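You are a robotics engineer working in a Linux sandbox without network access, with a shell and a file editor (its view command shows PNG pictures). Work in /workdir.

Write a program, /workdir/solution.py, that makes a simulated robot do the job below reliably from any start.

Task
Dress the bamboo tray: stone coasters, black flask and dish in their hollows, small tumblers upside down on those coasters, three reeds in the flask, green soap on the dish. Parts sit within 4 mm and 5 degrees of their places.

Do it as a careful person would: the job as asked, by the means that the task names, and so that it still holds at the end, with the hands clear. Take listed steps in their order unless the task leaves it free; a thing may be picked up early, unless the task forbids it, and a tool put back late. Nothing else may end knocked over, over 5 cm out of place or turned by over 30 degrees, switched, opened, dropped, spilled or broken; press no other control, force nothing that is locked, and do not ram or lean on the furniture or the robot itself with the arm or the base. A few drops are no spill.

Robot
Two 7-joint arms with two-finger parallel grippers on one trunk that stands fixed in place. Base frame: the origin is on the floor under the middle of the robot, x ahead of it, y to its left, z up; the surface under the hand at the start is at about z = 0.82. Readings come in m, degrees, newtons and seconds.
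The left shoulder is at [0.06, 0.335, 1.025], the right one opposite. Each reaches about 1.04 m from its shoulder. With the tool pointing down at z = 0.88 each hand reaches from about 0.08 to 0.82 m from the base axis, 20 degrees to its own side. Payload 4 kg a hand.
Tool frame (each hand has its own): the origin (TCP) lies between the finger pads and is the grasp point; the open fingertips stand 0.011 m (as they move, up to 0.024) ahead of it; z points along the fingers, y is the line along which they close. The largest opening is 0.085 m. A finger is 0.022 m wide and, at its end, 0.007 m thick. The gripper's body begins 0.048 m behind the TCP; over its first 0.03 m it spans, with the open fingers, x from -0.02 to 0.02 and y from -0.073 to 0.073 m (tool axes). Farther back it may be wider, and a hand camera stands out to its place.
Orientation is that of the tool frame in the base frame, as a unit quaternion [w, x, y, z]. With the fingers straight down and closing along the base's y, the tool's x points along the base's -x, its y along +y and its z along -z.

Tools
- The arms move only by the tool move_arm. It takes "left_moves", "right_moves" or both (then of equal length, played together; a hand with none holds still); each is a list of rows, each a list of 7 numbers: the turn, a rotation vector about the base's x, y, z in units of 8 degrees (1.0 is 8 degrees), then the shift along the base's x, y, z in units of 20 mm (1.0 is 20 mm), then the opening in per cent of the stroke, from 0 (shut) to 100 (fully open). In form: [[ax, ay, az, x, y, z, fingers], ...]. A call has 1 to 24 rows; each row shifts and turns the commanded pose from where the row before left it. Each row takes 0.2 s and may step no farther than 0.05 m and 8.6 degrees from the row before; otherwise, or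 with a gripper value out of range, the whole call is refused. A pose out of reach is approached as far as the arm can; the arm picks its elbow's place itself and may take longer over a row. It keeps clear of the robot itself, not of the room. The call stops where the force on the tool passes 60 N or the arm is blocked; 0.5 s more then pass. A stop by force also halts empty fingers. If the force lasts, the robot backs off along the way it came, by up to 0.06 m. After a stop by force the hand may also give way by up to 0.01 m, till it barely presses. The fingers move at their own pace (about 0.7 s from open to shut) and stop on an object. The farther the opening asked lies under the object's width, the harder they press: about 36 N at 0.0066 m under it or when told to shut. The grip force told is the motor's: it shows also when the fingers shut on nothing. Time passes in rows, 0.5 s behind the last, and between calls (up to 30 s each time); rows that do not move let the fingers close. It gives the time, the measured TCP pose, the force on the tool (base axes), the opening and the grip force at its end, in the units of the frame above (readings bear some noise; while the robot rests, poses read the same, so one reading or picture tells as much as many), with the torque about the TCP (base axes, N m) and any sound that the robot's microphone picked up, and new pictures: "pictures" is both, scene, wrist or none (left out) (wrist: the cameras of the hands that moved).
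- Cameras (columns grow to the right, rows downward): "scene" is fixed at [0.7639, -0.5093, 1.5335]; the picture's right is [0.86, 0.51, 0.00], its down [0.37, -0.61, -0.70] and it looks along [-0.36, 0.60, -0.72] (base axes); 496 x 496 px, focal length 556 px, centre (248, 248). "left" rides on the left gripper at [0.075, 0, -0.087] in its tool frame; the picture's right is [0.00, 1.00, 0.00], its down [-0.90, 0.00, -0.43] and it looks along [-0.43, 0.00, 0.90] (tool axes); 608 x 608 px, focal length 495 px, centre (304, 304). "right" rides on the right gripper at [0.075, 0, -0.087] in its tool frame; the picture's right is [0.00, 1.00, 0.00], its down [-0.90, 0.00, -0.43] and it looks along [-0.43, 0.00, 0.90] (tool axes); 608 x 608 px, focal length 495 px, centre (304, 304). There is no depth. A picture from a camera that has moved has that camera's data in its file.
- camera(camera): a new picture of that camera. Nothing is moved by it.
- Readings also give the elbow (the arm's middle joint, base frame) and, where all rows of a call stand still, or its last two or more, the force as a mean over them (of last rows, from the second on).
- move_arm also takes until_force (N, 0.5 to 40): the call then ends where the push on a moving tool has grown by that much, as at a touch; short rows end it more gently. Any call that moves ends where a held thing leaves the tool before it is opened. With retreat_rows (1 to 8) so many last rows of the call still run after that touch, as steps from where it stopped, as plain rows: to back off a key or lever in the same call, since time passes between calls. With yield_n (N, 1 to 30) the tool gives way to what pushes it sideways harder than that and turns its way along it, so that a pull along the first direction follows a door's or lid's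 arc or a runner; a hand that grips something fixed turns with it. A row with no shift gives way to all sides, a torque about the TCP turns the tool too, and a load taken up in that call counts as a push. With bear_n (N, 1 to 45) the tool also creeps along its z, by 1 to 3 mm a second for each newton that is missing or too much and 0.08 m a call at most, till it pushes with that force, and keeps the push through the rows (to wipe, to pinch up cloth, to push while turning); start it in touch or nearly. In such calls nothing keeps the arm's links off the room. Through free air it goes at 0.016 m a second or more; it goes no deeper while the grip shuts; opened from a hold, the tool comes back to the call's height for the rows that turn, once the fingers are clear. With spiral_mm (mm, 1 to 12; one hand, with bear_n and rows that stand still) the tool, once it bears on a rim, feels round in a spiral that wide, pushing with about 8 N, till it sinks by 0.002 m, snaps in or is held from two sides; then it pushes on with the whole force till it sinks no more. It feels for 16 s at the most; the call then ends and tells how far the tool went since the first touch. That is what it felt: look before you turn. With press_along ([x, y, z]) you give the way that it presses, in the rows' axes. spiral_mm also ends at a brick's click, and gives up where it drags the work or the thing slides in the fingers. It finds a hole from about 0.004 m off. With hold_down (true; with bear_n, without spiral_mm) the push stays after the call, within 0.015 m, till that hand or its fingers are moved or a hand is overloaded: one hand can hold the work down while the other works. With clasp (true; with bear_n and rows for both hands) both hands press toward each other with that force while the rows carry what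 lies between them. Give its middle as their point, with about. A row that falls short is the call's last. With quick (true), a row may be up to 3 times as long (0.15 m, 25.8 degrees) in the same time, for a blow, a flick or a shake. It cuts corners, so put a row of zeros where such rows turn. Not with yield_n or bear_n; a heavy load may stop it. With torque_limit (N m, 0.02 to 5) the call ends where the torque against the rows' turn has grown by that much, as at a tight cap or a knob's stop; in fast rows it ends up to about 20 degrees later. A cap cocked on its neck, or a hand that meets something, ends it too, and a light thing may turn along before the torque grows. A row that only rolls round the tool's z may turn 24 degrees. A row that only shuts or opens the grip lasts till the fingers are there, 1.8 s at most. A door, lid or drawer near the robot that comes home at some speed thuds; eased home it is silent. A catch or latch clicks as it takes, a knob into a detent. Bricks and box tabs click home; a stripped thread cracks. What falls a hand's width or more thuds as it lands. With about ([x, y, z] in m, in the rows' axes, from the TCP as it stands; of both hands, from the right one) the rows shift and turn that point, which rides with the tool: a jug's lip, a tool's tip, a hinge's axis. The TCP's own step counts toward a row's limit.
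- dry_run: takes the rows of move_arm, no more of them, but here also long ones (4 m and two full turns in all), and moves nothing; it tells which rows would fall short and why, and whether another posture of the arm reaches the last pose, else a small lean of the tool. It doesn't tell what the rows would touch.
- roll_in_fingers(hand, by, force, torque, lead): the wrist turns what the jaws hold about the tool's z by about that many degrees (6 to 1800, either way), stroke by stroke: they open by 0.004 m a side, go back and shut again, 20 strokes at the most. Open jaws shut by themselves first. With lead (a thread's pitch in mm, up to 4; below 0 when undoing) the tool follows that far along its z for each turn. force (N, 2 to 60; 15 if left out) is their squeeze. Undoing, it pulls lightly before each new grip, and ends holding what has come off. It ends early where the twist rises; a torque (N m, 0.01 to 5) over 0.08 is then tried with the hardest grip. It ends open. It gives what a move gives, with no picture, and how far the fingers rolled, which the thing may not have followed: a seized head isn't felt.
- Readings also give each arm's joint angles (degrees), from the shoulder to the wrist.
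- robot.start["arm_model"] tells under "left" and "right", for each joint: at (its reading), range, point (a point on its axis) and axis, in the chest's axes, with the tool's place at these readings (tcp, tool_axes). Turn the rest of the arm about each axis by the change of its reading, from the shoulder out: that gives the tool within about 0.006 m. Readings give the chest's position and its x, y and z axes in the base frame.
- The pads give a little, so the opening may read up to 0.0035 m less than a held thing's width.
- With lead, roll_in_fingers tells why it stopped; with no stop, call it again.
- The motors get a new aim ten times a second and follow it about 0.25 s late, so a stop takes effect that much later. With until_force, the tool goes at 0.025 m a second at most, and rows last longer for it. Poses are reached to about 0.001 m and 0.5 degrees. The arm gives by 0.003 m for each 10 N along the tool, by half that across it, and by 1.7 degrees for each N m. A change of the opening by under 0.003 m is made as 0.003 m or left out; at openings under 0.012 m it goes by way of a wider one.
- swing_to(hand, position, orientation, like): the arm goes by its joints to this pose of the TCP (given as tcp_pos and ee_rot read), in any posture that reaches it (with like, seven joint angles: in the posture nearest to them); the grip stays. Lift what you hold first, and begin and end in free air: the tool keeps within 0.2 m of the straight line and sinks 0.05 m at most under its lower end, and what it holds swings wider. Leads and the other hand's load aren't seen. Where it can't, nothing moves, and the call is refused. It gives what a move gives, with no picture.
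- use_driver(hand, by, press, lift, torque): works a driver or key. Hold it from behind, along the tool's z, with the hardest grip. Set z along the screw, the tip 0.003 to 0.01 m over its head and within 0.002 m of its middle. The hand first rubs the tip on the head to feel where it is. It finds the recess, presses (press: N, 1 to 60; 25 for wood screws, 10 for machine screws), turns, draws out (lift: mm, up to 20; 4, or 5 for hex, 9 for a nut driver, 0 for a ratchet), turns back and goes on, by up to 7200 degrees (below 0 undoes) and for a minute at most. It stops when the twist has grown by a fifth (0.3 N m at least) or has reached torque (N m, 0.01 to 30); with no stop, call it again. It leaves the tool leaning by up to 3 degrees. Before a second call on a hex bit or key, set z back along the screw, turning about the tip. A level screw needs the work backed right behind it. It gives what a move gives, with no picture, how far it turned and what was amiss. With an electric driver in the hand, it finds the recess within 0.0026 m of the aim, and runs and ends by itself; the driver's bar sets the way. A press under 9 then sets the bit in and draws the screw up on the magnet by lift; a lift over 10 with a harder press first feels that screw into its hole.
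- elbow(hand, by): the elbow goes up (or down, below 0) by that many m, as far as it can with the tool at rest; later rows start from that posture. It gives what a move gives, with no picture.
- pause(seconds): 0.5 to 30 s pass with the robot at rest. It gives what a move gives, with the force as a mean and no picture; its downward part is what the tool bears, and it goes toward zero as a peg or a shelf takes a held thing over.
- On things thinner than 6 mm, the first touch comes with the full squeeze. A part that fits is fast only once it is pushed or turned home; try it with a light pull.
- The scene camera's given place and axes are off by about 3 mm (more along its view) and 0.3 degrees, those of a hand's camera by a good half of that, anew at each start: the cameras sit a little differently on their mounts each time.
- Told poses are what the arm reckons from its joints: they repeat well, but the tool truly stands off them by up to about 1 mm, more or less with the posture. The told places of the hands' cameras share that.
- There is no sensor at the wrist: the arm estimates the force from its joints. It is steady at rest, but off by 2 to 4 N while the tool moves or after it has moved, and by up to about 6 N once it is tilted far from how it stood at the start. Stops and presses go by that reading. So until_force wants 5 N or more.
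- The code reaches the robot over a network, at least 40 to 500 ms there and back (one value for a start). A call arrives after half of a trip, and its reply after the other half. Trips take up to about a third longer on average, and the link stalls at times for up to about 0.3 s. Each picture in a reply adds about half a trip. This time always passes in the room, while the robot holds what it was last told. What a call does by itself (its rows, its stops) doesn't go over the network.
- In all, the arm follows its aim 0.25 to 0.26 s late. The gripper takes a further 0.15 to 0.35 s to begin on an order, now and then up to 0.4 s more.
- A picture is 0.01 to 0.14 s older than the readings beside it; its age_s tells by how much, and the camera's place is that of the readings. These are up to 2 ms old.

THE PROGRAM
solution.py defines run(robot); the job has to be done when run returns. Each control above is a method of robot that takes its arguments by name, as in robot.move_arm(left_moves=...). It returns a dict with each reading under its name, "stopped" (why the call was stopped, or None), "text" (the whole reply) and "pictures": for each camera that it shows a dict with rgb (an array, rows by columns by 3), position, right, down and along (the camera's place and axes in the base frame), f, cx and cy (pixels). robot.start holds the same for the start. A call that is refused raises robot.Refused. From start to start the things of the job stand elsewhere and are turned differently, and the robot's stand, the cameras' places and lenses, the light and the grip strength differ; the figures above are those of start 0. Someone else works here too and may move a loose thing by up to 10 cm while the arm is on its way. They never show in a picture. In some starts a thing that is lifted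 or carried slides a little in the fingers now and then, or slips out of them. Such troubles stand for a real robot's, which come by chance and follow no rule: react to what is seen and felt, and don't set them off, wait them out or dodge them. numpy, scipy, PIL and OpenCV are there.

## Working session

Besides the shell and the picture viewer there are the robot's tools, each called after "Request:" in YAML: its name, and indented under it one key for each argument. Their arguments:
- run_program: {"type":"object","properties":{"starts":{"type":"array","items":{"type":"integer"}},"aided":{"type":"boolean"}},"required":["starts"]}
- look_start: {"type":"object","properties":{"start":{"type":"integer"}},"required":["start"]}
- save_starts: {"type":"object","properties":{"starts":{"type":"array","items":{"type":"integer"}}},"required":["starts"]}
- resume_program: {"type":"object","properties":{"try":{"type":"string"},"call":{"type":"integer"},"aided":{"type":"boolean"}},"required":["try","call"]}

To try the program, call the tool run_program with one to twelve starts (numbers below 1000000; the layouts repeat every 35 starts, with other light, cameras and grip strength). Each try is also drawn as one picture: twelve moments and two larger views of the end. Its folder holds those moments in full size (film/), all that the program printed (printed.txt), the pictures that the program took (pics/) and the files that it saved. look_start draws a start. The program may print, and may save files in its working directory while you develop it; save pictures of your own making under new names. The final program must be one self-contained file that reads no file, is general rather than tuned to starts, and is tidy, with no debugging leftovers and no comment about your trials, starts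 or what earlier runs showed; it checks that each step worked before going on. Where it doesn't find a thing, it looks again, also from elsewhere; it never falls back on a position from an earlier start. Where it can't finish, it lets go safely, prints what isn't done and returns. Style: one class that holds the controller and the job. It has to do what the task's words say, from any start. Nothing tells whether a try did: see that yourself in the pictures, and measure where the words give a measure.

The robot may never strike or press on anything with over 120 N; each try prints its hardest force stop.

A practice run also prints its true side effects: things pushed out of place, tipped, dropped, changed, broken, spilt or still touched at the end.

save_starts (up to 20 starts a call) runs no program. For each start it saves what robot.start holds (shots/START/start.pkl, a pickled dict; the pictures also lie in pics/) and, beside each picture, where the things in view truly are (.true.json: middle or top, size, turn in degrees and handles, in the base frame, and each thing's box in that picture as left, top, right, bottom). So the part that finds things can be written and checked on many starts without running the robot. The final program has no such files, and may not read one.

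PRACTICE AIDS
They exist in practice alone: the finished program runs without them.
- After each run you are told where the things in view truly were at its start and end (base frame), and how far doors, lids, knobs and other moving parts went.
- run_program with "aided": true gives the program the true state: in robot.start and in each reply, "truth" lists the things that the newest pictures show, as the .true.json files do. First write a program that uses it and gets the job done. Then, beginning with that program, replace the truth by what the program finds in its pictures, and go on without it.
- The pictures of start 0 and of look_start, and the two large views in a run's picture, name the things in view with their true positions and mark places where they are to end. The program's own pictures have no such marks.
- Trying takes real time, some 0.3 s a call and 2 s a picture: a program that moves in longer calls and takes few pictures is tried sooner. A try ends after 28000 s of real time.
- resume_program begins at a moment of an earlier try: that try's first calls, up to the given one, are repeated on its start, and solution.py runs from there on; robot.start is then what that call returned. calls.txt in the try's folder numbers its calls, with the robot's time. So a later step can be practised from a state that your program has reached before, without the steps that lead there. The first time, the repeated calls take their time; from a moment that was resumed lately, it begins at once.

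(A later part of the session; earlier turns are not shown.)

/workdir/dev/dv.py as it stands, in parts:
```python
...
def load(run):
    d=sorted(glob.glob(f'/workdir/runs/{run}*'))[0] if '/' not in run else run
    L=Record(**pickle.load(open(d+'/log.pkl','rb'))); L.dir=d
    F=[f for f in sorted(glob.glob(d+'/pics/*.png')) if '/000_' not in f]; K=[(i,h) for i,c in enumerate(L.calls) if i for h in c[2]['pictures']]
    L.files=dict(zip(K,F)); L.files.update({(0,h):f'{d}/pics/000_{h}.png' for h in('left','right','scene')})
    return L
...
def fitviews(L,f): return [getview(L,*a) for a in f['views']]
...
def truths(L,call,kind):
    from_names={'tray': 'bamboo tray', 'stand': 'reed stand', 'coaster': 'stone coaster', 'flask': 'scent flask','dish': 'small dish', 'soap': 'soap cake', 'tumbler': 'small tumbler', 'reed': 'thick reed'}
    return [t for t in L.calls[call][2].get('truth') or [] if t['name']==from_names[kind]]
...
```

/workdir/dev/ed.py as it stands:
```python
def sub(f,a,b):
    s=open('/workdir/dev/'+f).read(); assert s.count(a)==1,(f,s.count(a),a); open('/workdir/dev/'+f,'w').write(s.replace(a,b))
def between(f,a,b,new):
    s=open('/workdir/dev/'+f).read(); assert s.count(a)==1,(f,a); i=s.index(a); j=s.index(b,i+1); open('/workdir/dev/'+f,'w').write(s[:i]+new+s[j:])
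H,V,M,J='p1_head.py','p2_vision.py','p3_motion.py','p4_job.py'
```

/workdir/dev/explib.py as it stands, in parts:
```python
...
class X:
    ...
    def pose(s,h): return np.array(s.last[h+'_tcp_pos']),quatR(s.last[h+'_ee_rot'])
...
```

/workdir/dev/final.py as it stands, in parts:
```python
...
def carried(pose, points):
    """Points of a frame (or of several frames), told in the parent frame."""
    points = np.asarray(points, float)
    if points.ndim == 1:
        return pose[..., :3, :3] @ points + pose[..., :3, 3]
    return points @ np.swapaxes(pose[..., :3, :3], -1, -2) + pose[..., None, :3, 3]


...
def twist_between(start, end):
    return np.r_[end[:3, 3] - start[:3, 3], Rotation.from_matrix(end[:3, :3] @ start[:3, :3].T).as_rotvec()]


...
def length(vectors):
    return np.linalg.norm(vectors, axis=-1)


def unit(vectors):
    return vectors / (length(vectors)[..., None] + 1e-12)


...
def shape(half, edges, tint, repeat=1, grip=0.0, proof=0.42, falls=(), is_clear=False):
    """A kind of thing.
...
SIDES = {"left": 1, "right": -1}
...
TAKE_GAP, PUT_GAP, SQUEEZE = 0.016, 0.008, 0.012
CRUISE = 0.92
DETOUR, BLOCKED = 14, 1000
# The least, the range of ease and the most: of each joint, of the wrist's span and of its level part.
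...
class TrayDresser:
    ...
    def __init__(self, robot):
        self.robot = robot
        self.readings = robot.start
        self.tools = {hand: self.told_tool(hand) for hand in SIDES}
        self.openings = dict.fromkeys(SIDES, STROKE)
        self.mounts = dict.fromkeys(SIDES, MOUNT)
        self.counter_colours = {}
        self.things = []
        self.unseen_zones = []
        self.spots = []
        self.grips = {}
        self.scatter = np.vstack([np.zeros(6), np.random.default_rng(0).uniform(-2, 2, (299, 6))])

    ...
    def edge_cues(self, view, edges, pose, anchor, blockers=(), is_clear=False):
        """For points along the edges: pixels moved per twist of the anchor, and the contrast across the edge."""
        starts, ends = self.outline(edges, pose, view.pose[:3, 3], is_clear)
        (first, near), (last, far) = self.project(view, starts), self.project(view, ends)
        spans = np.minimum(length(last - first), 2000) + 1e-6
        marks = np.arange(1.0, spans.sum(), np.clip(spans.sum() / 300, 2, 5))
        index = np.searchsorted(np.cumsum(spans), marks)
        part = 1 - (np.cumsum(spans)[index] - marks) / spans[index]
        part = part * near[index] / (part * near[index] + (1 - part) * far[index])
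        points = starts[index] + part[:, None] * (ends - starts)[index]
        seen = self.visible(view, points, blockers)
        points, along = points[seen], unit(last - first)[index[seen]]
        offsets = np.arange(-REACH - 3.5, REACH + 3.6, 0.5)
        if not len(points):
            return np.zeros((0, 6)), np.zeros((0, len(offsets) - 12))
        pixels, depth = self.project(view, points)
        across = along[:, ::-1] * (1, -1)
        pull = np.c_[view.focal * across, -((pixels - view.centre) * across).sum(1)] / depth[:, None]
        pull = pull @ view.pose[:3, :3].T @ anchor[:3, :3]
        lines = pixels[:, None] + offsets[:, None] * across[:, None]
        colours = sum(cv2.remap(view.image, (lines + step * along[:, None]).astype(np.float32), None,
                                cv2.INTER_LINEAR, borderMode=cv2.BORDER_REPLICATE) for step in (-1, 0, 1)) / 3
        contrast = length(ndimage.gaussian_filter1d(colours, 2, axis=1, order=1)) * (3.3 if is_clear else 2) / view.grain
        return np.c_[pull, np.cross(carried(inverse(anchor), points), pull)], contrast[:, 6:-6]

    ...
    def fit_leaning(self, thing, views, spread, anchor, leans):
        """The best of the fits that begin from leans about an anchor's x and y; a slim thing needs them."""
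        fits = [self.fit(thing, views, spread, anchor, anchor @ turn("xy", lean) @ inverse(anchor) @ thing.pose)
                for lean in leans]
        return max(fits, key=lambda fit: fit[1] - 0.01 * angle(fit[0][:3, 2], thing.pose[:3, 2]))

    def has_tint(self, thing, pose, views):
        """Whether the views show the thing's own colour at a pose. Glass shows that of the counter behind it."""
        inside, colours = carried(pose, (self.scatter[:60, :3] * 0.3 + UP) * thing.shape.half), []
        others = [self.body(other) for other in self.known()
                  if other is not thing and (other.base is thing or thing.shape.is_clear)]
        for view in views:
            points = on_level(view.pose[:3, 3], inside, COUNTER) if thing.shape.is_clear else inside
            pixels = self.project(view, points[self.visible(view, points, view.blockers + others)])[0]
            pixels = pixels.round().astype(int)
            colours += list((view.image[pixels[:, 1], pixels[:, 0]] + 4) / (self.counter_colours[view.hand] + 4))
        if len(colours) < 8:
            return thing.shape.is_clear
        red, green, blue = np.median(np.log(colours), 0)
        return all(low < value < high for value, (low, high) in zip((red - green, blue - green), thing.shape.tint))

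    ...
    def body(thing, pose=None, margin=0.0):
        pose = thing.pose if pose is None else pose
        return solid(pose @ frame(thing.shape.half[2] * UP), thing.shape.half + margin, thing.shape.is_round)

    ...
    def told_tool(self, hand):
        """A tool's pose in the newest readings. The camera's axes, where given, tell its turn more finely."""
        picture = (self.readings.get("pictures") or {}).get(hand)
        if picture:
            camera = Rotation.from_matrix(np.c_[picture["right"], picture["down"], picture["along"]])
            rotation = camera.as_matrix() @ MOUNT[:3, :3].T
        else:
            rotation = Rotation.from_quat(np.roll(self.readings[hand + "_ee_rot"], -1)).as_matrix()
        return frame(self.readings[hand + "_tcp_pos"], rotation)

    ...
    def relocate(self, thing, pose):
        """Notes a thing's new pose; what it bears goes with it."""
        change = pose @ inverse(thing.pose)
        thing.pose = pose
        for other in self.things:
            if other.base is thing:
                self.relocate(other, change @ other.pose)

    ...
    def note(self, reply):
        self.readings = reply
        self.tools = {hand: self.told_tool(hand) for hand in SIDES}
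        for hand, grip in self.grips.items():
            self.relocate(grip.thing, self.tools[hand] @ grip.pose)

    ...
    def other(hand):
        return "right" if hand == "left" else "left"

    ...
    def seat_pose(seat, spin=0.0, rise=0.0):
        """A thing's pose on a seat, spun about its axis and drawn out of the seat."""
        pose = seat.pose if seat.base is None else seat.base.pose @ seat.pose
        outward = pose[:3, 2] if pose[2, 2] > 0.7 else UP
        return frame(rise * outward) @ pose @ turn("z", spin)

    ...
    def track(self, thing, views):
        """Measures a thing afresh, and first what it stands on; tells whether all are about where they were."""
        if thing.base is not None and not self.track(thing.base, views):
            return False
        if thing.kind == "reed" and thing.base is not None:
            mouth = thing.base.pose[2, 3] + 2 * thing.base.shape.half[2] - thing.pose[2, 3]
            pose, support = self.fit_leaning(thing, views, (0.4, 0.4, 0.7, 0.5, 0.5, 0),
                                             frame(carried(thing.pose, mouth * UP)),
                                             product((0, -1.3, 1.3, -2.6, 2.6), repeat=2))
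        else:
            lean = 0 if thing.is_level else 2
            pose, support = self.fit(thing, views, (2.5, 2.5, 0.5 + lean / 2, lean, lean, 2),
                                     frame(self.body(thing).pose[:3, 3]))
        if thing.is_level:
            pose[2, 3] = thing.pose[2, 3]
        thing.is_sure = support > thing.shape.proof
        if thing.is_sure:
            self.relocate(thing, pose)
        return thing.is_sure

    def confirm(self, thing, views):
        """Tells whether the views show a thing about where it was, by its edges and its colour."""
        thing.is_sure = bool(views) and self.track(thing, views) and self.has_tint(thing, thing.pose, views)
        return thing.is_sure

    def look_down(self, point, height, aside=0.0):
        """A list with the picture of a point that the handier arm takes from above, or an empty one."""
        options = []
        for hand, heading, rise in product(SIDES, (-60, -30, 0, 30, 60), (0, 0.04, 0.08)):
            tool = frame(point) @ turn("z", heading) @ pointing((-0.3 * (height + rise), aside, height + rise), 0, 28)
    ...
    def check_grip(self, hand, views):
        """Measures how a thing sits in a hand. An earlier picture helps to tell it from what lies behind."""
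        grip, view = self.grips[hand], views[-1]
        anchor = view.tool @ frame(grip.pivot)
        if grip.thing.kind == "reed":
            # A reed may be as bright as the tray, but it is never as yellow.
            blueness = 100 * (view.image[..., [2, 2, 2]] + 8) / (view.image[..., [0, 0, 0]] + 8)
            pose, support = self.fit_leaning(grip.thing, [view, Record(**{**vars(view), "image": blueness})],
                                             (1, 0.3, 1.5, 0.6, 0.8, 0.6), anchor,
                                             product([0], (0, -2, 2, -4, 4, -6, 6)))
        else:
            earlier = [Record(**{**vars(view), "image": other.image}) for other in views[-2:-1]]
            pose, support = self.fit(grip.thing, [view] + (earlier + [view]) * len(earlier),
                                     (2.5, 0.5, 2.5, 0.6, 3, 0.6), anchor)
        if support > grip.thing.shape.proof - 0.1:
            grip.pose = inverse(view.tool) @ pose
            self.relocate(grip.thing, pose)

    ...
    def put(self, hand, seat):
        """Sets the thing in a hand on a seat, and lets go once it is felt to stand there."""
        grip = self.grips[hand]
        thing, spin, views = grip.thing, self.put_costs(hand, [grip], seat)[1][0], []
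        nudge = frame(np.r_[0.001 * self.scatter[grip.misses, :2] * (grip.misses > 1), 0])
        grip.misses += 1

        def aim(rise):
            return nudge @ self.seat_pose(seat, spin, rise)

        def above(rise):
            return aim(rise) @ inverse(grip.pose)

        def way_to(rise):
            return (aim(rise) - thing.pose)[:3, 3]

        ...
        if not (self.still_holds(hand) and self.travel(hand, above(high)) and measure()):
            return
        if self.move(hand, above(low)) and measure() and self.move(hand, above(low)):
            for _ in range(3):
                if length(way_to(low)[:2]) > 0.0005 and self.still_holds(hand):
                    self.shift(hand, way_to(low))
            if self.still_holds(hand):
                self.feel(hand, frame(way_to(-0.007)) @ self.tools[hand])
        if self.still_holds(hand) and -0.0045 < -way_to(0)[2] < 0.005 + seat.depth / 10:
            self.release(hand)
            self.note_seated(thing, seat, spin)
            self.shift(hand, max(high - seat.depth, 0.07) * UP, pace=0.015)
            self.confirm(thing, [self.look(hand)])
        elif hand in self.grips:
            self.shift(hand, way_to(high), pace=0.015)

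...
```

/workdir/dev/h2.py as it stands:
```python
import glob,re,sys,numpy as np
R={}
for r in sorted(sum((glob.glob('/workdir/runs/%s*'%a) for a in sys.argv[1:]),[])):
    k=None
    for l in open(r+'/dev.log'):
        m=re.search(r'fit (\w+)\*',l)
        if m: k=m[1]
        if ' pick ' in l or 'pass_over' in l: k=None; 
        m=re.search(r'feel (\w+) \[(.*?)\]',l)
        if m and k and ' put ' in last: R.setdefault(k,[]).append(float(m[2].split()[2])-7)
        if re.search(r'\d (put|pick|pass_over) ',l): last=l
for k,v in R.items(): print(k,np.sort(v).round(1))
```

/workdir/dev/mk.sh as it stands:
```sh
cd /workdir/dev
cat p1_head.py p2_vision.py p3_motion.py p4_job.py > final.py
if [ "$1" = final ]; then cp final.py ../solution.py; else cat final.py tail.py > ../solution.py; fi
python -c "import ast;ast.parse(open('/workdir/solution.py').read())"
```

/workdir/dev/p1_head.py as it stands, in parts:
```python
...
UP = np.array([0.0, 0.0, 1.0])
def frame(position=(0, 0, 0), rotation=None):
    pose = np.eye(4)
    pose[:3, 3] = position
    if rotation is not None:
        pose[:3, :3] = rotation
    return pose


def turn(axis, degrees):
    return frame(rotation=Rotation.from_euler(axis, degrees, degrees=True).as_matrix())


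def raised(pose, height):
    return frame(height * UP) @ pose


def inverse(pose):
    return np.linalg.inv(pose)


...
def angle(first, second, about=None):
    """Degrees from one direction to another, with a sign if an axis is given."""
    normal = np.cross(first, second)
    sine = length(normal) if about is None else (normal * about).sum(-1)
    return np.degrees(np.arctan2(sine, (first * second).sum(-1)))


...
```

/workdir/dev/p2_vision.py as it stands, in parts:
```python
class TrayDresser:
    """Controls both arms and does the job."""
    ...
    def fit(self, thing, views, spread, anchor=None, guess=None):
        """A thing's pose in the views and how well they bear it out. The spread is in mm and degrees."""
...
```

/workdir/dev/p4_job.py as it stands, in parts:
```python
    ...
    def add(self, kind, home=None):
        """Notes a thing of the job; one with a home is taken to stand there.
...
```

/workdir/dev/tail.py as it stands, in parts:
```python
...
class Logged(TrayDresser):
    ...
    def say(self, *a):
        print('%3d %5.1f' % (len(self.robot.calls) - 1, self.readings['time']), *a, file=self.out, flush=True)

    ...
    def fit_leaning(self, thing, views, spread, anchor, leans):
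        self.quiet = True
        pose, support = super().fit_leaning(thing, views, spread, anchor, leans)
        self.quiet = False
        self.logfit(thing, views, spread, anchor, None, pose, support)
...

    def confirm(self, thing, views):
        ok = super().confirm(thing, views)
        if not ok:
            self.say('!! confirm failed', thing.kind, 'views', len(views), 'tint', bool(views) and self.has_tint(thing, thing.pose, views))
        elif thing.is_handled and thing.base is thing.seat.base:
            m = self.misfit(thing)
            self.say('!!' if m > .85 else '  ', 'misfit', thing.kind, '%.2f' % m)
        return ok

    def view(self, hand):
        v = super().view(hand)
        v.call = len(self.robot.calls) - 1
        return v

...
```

```bash
cd /workdir/dev && python h1.py 011 012 013 | grep -v 'reed\|tumbler' | cut -c1-150; python h2.py 013
```

```text
011_start0 52 coaster 1st 0.71 d [-0.4  0.7] 1.4 tilt 0.1>1.6 T0 E0 [-0.3  0.8  0.2] E1 [-0.6  0.8 -0.6]
011_start0 54 coaster  0.72 d [-0.2 -0.1] 0.9 tilt 0.1>1.7 T2 E0 [-0.7  0.3 -0.6] E1 [-0.9  0.3 -0.6]
011_start0 86 dish 1st 0.57 d [ 0.7 -0.9] 1.7 tilt 0.2>1.7 T0 E0 [ 0.7  1.1 -0.5] E1 [0.  1.7 0.5]
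011_start0 88 dish  0.54 d [0. 0.] -0.0 tilt 0.1>0.1 T2 E0 [-0.7  1.9  0.8] E1 [-0.8  1.9  0.8]
011_start1 249 soap  0.74 d [-0.5  0.1] 2.6 tilt 0.0>2.9 T1 E0 [-0.4 -0.6 -0.8] E1 [-0.6 -0.6 -1.1]
011_start2 50 coaster  0.66 d [-0.  -0.7] 1.9 tilt 0.3>2.5 T1 E0 [-0.5  0.4 -1.7] E1 [-0.5  0.3 -1.1]
011_start2 65 flask 1st 0.57 d [-0.2 -0.4] -1.7 tilt 0.2>1.9 T0 E0 [ 0.3  0.4 -0.3] E1 [-0.7  0.5  0. ]
011_start2 67 flask  0.56 d [ 0.1 -0.1] -0.1 tilt 0.2>0.1 T2 E0 [-0.2  0.5 -0.5] E1 [-0.2  0.6 -0.4]
011_start2 84 dish  0.51 d [-0.5  0.1] 1.5 tilt 0.3>1.4 T1 E0 [-0.2 -0.  -0.3] E1 [-0.5 -0.1 -0.2]
011_start4 106 dish  0.58 d [ 0.3 -0.7] 2.2 tilt 0.2>2.2 T0 E0 [-0.1  1.8 -0.7] E1 [-0.6  2.   0.4]
011_start4 310 soap 1st 0.86 d [-0.9  2.4] -1.1 tilt 0.5>1.4 T1 E0 [0.3 1.4 0.3] E1 [-0.   1.4 -2.2]
012_start0 30 coaster 1st 0.72 d [-0.9  0.7] 3.4 tilt 0.4>3.2 T1 E0 [-0.3  0.3  0.4] E1 [-0.3  0.9 -0.6]
012_start0 32 coaster  0.72 d [-0.1  0.6] -1.2 tilt 0.4>1.0 T3 E0 [ 0.4  1.2 -0.7] E1 [ 0.5  1.3 -1.3]
012_start0 52 coaster 1st 0.87 d [-1.5  3.4] -3.6 tilt 0.1>3.6 T4 E0 [0.5 1.1 3.8] E1 [0.1 0.7 0.1]
012_start0 71 flask  0.48 d [-2.4  6.5] 1.1 tilt 0.3>1.0 T1 E0 [0.7 0.7 6.9] E1 [0.8 0.7 0. ]
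012_start0 86 dish 1st 0.59 d [-0.2 -0.2] 2.5 tilt 0.2>2.7 T0 E0 [0.5 1.3 0.3] E1 [-0.2  1.2  0.4]
012_start0 88 dish  0.57 d [-0.   0.1] -0.4 tilt 0.2>0.6 T3 E0 [-0.8  1.8  1.2] E1 [-0.8  1.8  1.1]
012_start1 383 soap  0.68 d [-0.4 -0.3] 5.2 tilt 0.5>5.7 T1 E0 [ 0.6  0.  -1.5] E1 [ 0.8  0.1 -1.4]
012_start3 33 coaster  0.73 d [ 0.1 -0.4] 1.5 tilt 0.3>2.2 T1 E0 [ 0.   0.5 -0. ] E1 [0.  0.5 0.3]
012_start3 55 coaster  0.61 d [0.7 0. ] -1.7 tilt 0.2>1.6 T2 E0 [-0.4 -0.1 -0.8] E1 [ 0.2 -0.4 -0.6]
012_start3 241 soap  0.81 d [-1.9  2. ] -0.6 tilt 0.4>1.0 T0 E0 [ 0.5  1.1 -0.6] E1 [-0.1  0.4 -3.2]
012_start4 89 dish 1st 0.55 d [-0.1 -0.9] 1.9 tilt 0.4>2.2 T1 E0 [-0.3  2.9 -0.7] E1 [-0.8  2.5  0.3]
012_start4 91 dish  0.56 d [-0.  0.] -0.2 tilt 0.2>0.3 T2 E0 [-0.6  2.5  0.4] E1 [-0.6  2.4  0.4]
012_start5 52 coaster  0.72 d [ 0.  -0.7] 2.1 tilt 0.3>2.2 T1 E0 [-1.   1.3 -1.5] E1 [-1.   1.2 -0.9]
012_start5 67 flask 1st 0.64 d [-2.8  8.4] 1.4 tilt 0.5>1.3 T1 E0 [0.5 1.7 9.6] E1 [0.9 1.9 0.8]
012_start5 85 dish 1st 0.59 d [-0.4  2. ] -1.6 tilt 0.1>1.6 T1 E0 [0.5 0.9 1.1] E1 [ 0.5  1.  -1.2]
012_start5 87 dish  0.60 d [ 0.8 -1.2] 2.6 tilt 0.2>2.6 T1 E0 [-0.1  1.2 -0.9] E1 [-0.6  1.8  0.8]
012_start5 429 soap 1st 0.89 d [-1.6  4.7] -1.5 tilt 0.4>1.6 T2 E0 [-0.1  1.8  3.3] E1 [-0.2  1.5 -1.6]
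012_start6 90 dish  0.51 d [-0.5  0.1] 1.5 tilt 0.2>1.3 T1 E0 [ 0.1  0.2 -0.4] E1 [-0.1  0.1 -0.3]
013_start1 92 dish 1st 0.56 d [-1.   2.3] -2.6 tilt 0.1>2.6 T3 E0 [ 0.4 -0.2  2.3] E1 [ 0.4  0.3 -0.4]
013_start16 31 coaster 1st 0.70 d [-1.2  0.5] 1.9 tilt 0.2>2.0 T0 E0 [-0.6 -0.6 -0.6] E1 [-1.5 -0.6 -1.4]
013_start16 33 coaster  0.70 d [0.1 0.3] -0.8 tilt 0.2>1.2 T2 E0 [-1.  -1.3 -1. ] E1 [-0.9 -1.6 -1.2]
013_start16 68 flask 1st 0.66 d [ 0.3 -1.6] -4.3 tilt 0.3>4.2 T0 E0 [-0.3 -0.5  0.7] E1 [-2.3 -0.5  1.4]
013_start16 70 flask  0.67 d [-0.1 -0.4] -1.2 tilt 0.3>1.5 T4 E0 [-2.   0.4  2. ] E1 [-2.7  0.4  2.1]
013_start16 88 dish 1st 0.58 d [1.2 0.6] -1.5 tilt 0.2>1.7 T0 E0 [-0.8  0.5  1.3] E1 [0.4 0.2 0.1]
013_start16 90 dish  0.54 d [-0.   0.1] 0.4 tilt 0.1>0.5 T2 E0 [ 0.3 -0.5 -0. ] E1 [ 0.4 -0.5  0.1]
013_start20 30 coaster 1st 0.66 d [-1.6  1. ] 1.4 tilt 0.6>2.2 T0 E0 [ 1.  -0.5 -0.7] E1 [-0.2 -0.5 -2.1]
013_start20 32 coaster  0.68 d [0.  0.3] -0.3 tilt 0.3>1.5 T2 E0 [-0.1 -0.4 -2.3] E1 [-0.1 -0.5 -2.6]
013_start20 83 dish 1st 0.58 d [-0.1  1.4] -3.5 tilt 0.2>3.5 T4 E0 [-0.  -0.5  2.3] E1 [ 0.1 -0.4 -0.8]
013_start28 70 flask 1st 0.52 d [ 1.5 -2. ] -0.3 tilt 0.4>0.5 T1 E0 [ 0.6 -0.3 -0.5] E1 [ 0.9 -0.3  2. ]
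013_start5 82 flask 1st 0.67 d [-2.8  3.1] 4.1 tilt 90.1>94.1 T90 E0 [-1.1  3.4  0.9] E1 [-0.7  2.5 -2.4]
013_start5 84 flask  0.66 d [-0. -0.] -0.1 tilt 90.1>90.0 T86 E0 [-0.6  1.7 -1.9] E1 [-0.5  1.7 -1.9]
013_start7 85 dish 1st 0.60 d [0.8 0.5] 6.0 tilt 0.1>6.1 T4 E0 [ 0.4 -0.1  1.3] E1 [-0.2  1.2  0.9]
013_start8 49 coaster 1st 0.70 d [-1.6  2.3] 0.8 tilt 0.1>0.8 T0 E0 [ 0.3 -0.4 -0.3] E1 [-0.3 -0.9 -3. ]
013_start8 51 coaster  0.65 d [-0.5 -0.3] 2.4 tilt 0.1>2.6 T0 E0 [-0.2 -0.3 -3. ] E1 [-0.5 -0.5 -2.9]
013_start8 96 dish  0.50 d [ 0.4 -1.2] 1.6 tilt 0.1>1.6 T0 E0 [-0.1  0.2 -1.9] E1 [ 0.4  0.5 -0.9]
coaster [-1.5 -1.5 -1.1 -0.5 -0.5 -0.5 -0.5 -0.4 -0.4 -0.3 -0.2 -0.2 -0.2 -0.1
  0.   5.2]
flask [-0.6 -0.4 -0.3  0.8  1.3  1.4  2.6  2.9  3. ]
dish [-0.9 -0.6 -0.2  0.4  0.5  1.3  1.6  2.2]
tumbler [-4.8 -4.4 -4.1 -3.9 -3.9 -3.4 -3.1 -3.  -3.  -2.9 -2.9 -2.9 -2.7 -2.6
 -2.2 -1.8 -0.8]
reed [-0.8 -0.5 -0.4 -0.3 -0.2 -0.2 -0.1 -0.1  0.   0.1  0.3  0.3  0.5  0.5
  0.6  0.7  0.7  0.7  0.9  0.9  1.   1.1  1.1  1.2 34.9 36.4 36.6 37.1
 38.3 38.8 39.5 40.1 40.7]
soap [-1.4 -0.3  0.   0.   0.4  0.5  1.3  2. ]
```

```bash
cd /workdir/dev && cat > h5.py <<'E'
# seated flask: does a leaning fit tell a flask on the rim from a level one?
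from dv import *
np.set_printoptions(precision=2)
for r in sorted(sum((glob.glob('/workdir/runs/%s*'%a) for a in sys.argv[1:]),[])):
    L=load(r); F=[f for f in L.fits if f['kind']=='flask' and not f['held'] and not f['guess'] and abs(f['start'][2,3]-.831)<.001]
    for f in F[:1]+F[-1:]:
        V=fitviews(L,f); D=TrayDresser(Record(start=L.calls[0][2])); th=D.add('flask'); th.pose=f['pose'].copy(); th.pose[2,3]=.831
        for v in V: v.blockers=v.blockers+[Record(**o) for o in f['others'] if o['half'][0]<.1]
        A=th.pose@frame(.07*UP); S=[]
        for lean in[(0,0),(5,0),(-5,0),(0,3.5),(0,-3.5)]:
            p,s=D.fit(th,V,(1.5,1.5,.7,.5,.5,1.5),A,raised(A@turn('xy',lean)@inverse(A)@th.pose,.0015*any(lean))); S.append((s,angle(p[:3,2],UP)))
        S=np.array(S); print(r[14:],f['call'],len(V),'T',[t['tilt'] for t in truths(L,f['call'],'flask')],S[:,0],S[:,1].round(1),'%+.2f'%(S[1:,0].max()-S[0,0]))
E
time python h5.py 012 013
```

```text
012_start0 76 1 T [0] [0.79 0.61 0.76 0.7  0.76] [0.1 4.9 6.5 3.4 3.6] -0.03
012_start0 244 2 T [0] [0.75 0.69 0.67 0.7  0.62] [0.2 4.8 4.2 3.4 2.2] -0.06
012_start1 89 1 T [0] [0.82 0.68 0.62 0.8  0.8 ] [0.1 5.  4.9 3.5 3.5] -0.01
012_start1 596 2 T [0] [0.82 0.68 0.69 0.74 0.73] [0.3 5.1 3.6 3.3 2.6] -0.07
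012_start3 81 1 T [0] [0.8  0.63 0.58 0.71 0.7 ] [0.2 4.2 4.8 3.4 3.5] -0.10
012_start3 250 2 T [0] [0.77 0.71 0.64 0.75 0.7 ] [0.4 4.8 3.6 3.1 2.6] -0.02
012_start4 77 1 T [0] [0.78 0.64 0.54 0.72 0.72] [0.5 5.2 4.7 3.5 3.4] -0.06
012_start4 259 2 T [0] [0.66 0.61 0.6  0.63 0.68] [0.5 3.9 4.9 2.4 3. ] +0.02
012_start5 74 1 T [0] [0.78 0.69 0.6  0.7  0.7 ] [1.3 5.5 4.5 3.7 3.6] -0.08
012_start5 728 2 T [0] [0.72 0.64 0.65 0.65 0.73] [0.8 3.1 5.  2.6 2.7] +0.01
012_start6 77 1 T [0] [0.81 0.71 0.59 0.72 0.74] [0.2 5.4 4.3 3.5 3.5] -0.07
012_start6 245 2 T [0] [0.71 0.6  0.69 0.66 0.66] [0.2 3.9 5.  3.4 3. ] -0.02
013_start1 80 1 T [0] [0.87 0.66 0.65 0.79 0.83] [0.  5.  5.1 3.5 3.5] -0.04
013_start1 250 2 T [0] [0.75 0.69 0.64 0.74 0.67] [0.3 5.  3.2 3.1 2.5] -0.01
013_start16 78 1 T [6] [0.7  0.83 0.56 0.71 0.73] [0.  5.7 4.9 3.5 3.5] +0.13
013_start16 339 2 T [0] [0.68 0.57 0.59 0.7  0.62] [0.3 5.1 4.5 3.6 2.4] +0.02
013_start20 71 1 T [0] [0.83 0.6  0.7  0.72 0.73] [0.1 4.2 5.1 3.5 3.5] -0.10
013_start20 243 2 T [0] [0.77 0.65 0.65 0.69 0.64] [0.3 5.1 3.4 3.3 2.9] -0.09
013_start28 78 1 T [0] [0.86 0.67 0.81 0.82 0.86] [0.3 4.7 4.8 3.4 3.4] -0.00
013_start28 240 2 T [0] [0.65 0.6  0.63 0.63 0.66] [0.5 5.1 4.4 3.7 2.9] +0.00
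013_start32 73 1 T [0] [0.77 0.68 0.86 0.78 0.79] [0.2 4.5 4.9 3.4 3.5] +0.09
013_start32 247 2 T [0] [0.77 0.7  0.66 0.75 0.71] [0.3 5.  4.1 3.6 2.5] -0.02
013_start5 69 2 T [90] [0.33 0.35 0.14 0.21 0.36] [0.5 5.  5.  3.5 3.8] +0.04
013_start5 294 2 T [0] [0.82 0.67 0.74 0.69 0.78] [0.2 3.3 4.7 2.6 3.3] -0.04
013_start7 75 1 T [0] [0.83 0.84 0.79 0.82 0.81] [0.2 5.  2.7 3.5 3.5] +0.01
013_start7 249 2 T [0] [0.77 0.65 0.67 0.65 0.71] [0.1 3.4 5.1 2.3 3.4] -0.06
013_start8 82 1 T [0] [0.75 0.8  0.64 0.7  0.71] [0.3 6.2 3.7 3.5 3.7] +0.05
013_start8 262 2 T [0] [0.79 0.67 0.66 0.66 0.75] [0.3 3.7 4.9 2.7 3.3] -0.04
real	0m12.548s
user	0m22.639s
sys	0m0.356s
```

```bash
cd /workdir/dev && cat > x.py <<'E'
from ed import *
sub(V,'''        self.robot = robot
        self.readings = robot.start
''','''        self.robot = robot
        self.readings = robot.start
        self.height_errors = dict.fromkeys(SIDES, 0.0)
''')
sub(V,'''        return frame(self.readings[hand + "_tcp_pos"], rotation)''','''        return raised(frame(self.readings[hand + "_tcp_pos"], rotation), self.height_errors[hand])''')
sub(V,'''        contrast = length(ndimage.gaussian_filter1d(colours, 2, axis=1, order=1)) * (3.3 if is_clear else 2) / view.grain
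        return np.c_[pull, np.cross(carried(inverse(anchor), points), pull)], contrast[:, 6:-6]''','''        contrast = length(ndimage.gaussian_filter1d(colours, 2, axis=1, order=1))[:, 6:-6] / view.grain
        return np.c_[pull, np.cross(carried(inverse(anchor), points), pull)], contrast * (3.3 if is_clear else 2)''')
between(V,'''        """The best of the fits that begin''','''    def has_tint''','''        """The best of the fits that begin from leans about an anchor's x and y. More lean needs more proof."""
        fits = [self.fit(thing, views, spread, anchor, anchor @ turn("xy", lean) @ inverse(anchor) @ thing.pose)
                for lean in leans]
        return max(fits, key=lambda fit: fit[1] - 0.85 * length(twist_between(thing.pose, fit[0])[3:]))

''')
between(J,'''        else:
            lean = 0 if thing.is_level else 2''','''    def confirm''','''        else:
            lean = 0 if thing.is_level else 2
            pose, support = self.fit(thing, views, (2.5, 2.5, 1.5 if lean or is_gauge else 0.5, lean, lean, 2),
                                     frame(self.body(thing).pose[:3, 3]))
        thing.is_sure = support > thing.shape.proof
        if thing.is_sure and is_gauge:
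            self.correct_height(views[0], 0.6 * (thing.pose - pose)[2, 3])
        if thing.is_sure:
            self.relocate(thing, raised(pose, thing.is_level * (thing.pose - pose)[2, 3]))
        return thing.is_sure

    def correct_height(self, view, error):
        """Takes the hand that gave a view to be so much higher than it was thought to be."""
        error = np.clip(self.height_errors[view.hand] + error, -0.005, 0.005) - self.height_errors[view.hand]
        self.height_errors[view.hand] += error
        view.tool, view.pose = raised(view.tool, error), raised(view.pose, error)
        self.note(self.readings)

''')
sub(J,'''        """Measures a thing afresh, and first what it stands on; tells whether all are about where they were."""
        if thing.base is not None and not self.track(thing.base, views):
            return False
''','''        """Measures a thing afresh, and first what it stands on; tells whether all are about where they were.

        What is known to stand on the counter also gauges the height of the hand that looks at it.
        """
        if thing.base is not None and not self.track(thing.base, views):
            return False
        is_gauge = thing.is_level and thing.base is None and thing.kind != "reed" and len(views) == 1
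''')
between(J,'''        anchor = view.tool @ frame(grip.pivot)''','''        if support > grip.thing.shape.proof - 0.1''','''        if grip.thing.kind == "reed":
            # A reed may be as bright as the tray, but it is never as yellow.
            images, spread = [100 * (view.image[..., [2] * 3] + 8) / (view.image[..., [0] * 3] + 8)], (1, 0.3, 1.5)
        else:
            images, spread = [other.image for other in views[-2:]] * (len(views) > 1), (2.5, 0.5, 2.5)
        views = [view] + [Record(**{**vars(view), "image": image}) for image in images]
        pose, support = self.fit_leaning(grip.thing, views, (*spread, 0.6, 0.8, 0.6), view.tool @ frame(grip.pivot),
                                         product([0], range(-6, 7, 2)))
''')
sub(J,'''        nudge = frame(np.r_[0.001 * self.scatter[grip.misses, :2] * (grip.misses > 1), 0])
        grip.misses += 1
''','''        forward = unit((self.seat_pose(seat, spin) @ inverse(grip.pose))[:3, 0] * (1, 1, 0))
        nudge = frame(NUDGES[grip.misses % len(NUDGES)] * forward)
        tolerance = (0.0017 + seat.depth / 10 if seat.depth else 0.005) + 0.0003 * grip.misses
        grip.misses += 1
''')
sub(J,'''-0.0045 < -way_to(0)[2] < 0.005 + seat.depth / 10:''','''-0.0045 < -way_to(0)[2] < tolerance:''')
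sub(J,'''        """Sets the thing in a hand on a seat, and lets go once it is felt to stand there."""''','''        """Sets the thing in a hand on a seat, and lets go if it touches down deep enough to be in it.

        After misses it aims a little off, in the direction in which things slide in the fingers.
        """''')
sub(H,'''CRUISE = 0.92
''','''NUDGES = (0, 0, 0.0022, -0.0022, 0, 0.0044, -0.0044)
CRUISE = 0.92
''')
sub('tail.py','''    def view(self, hand):''','''    def correct_height(self, view, error):
        super().correct_height(view, error)
        if abs(error) > .0009:
            self.say('   height', view.hand, '%.1f' % (1000 * self.height_errors[view.hand]))

    def view(self, hand):''')
E
python x.py; sh mk.sh; awk 'length>120{print FILENAME": "FNR}' final.py
```

```text
(no output)
```

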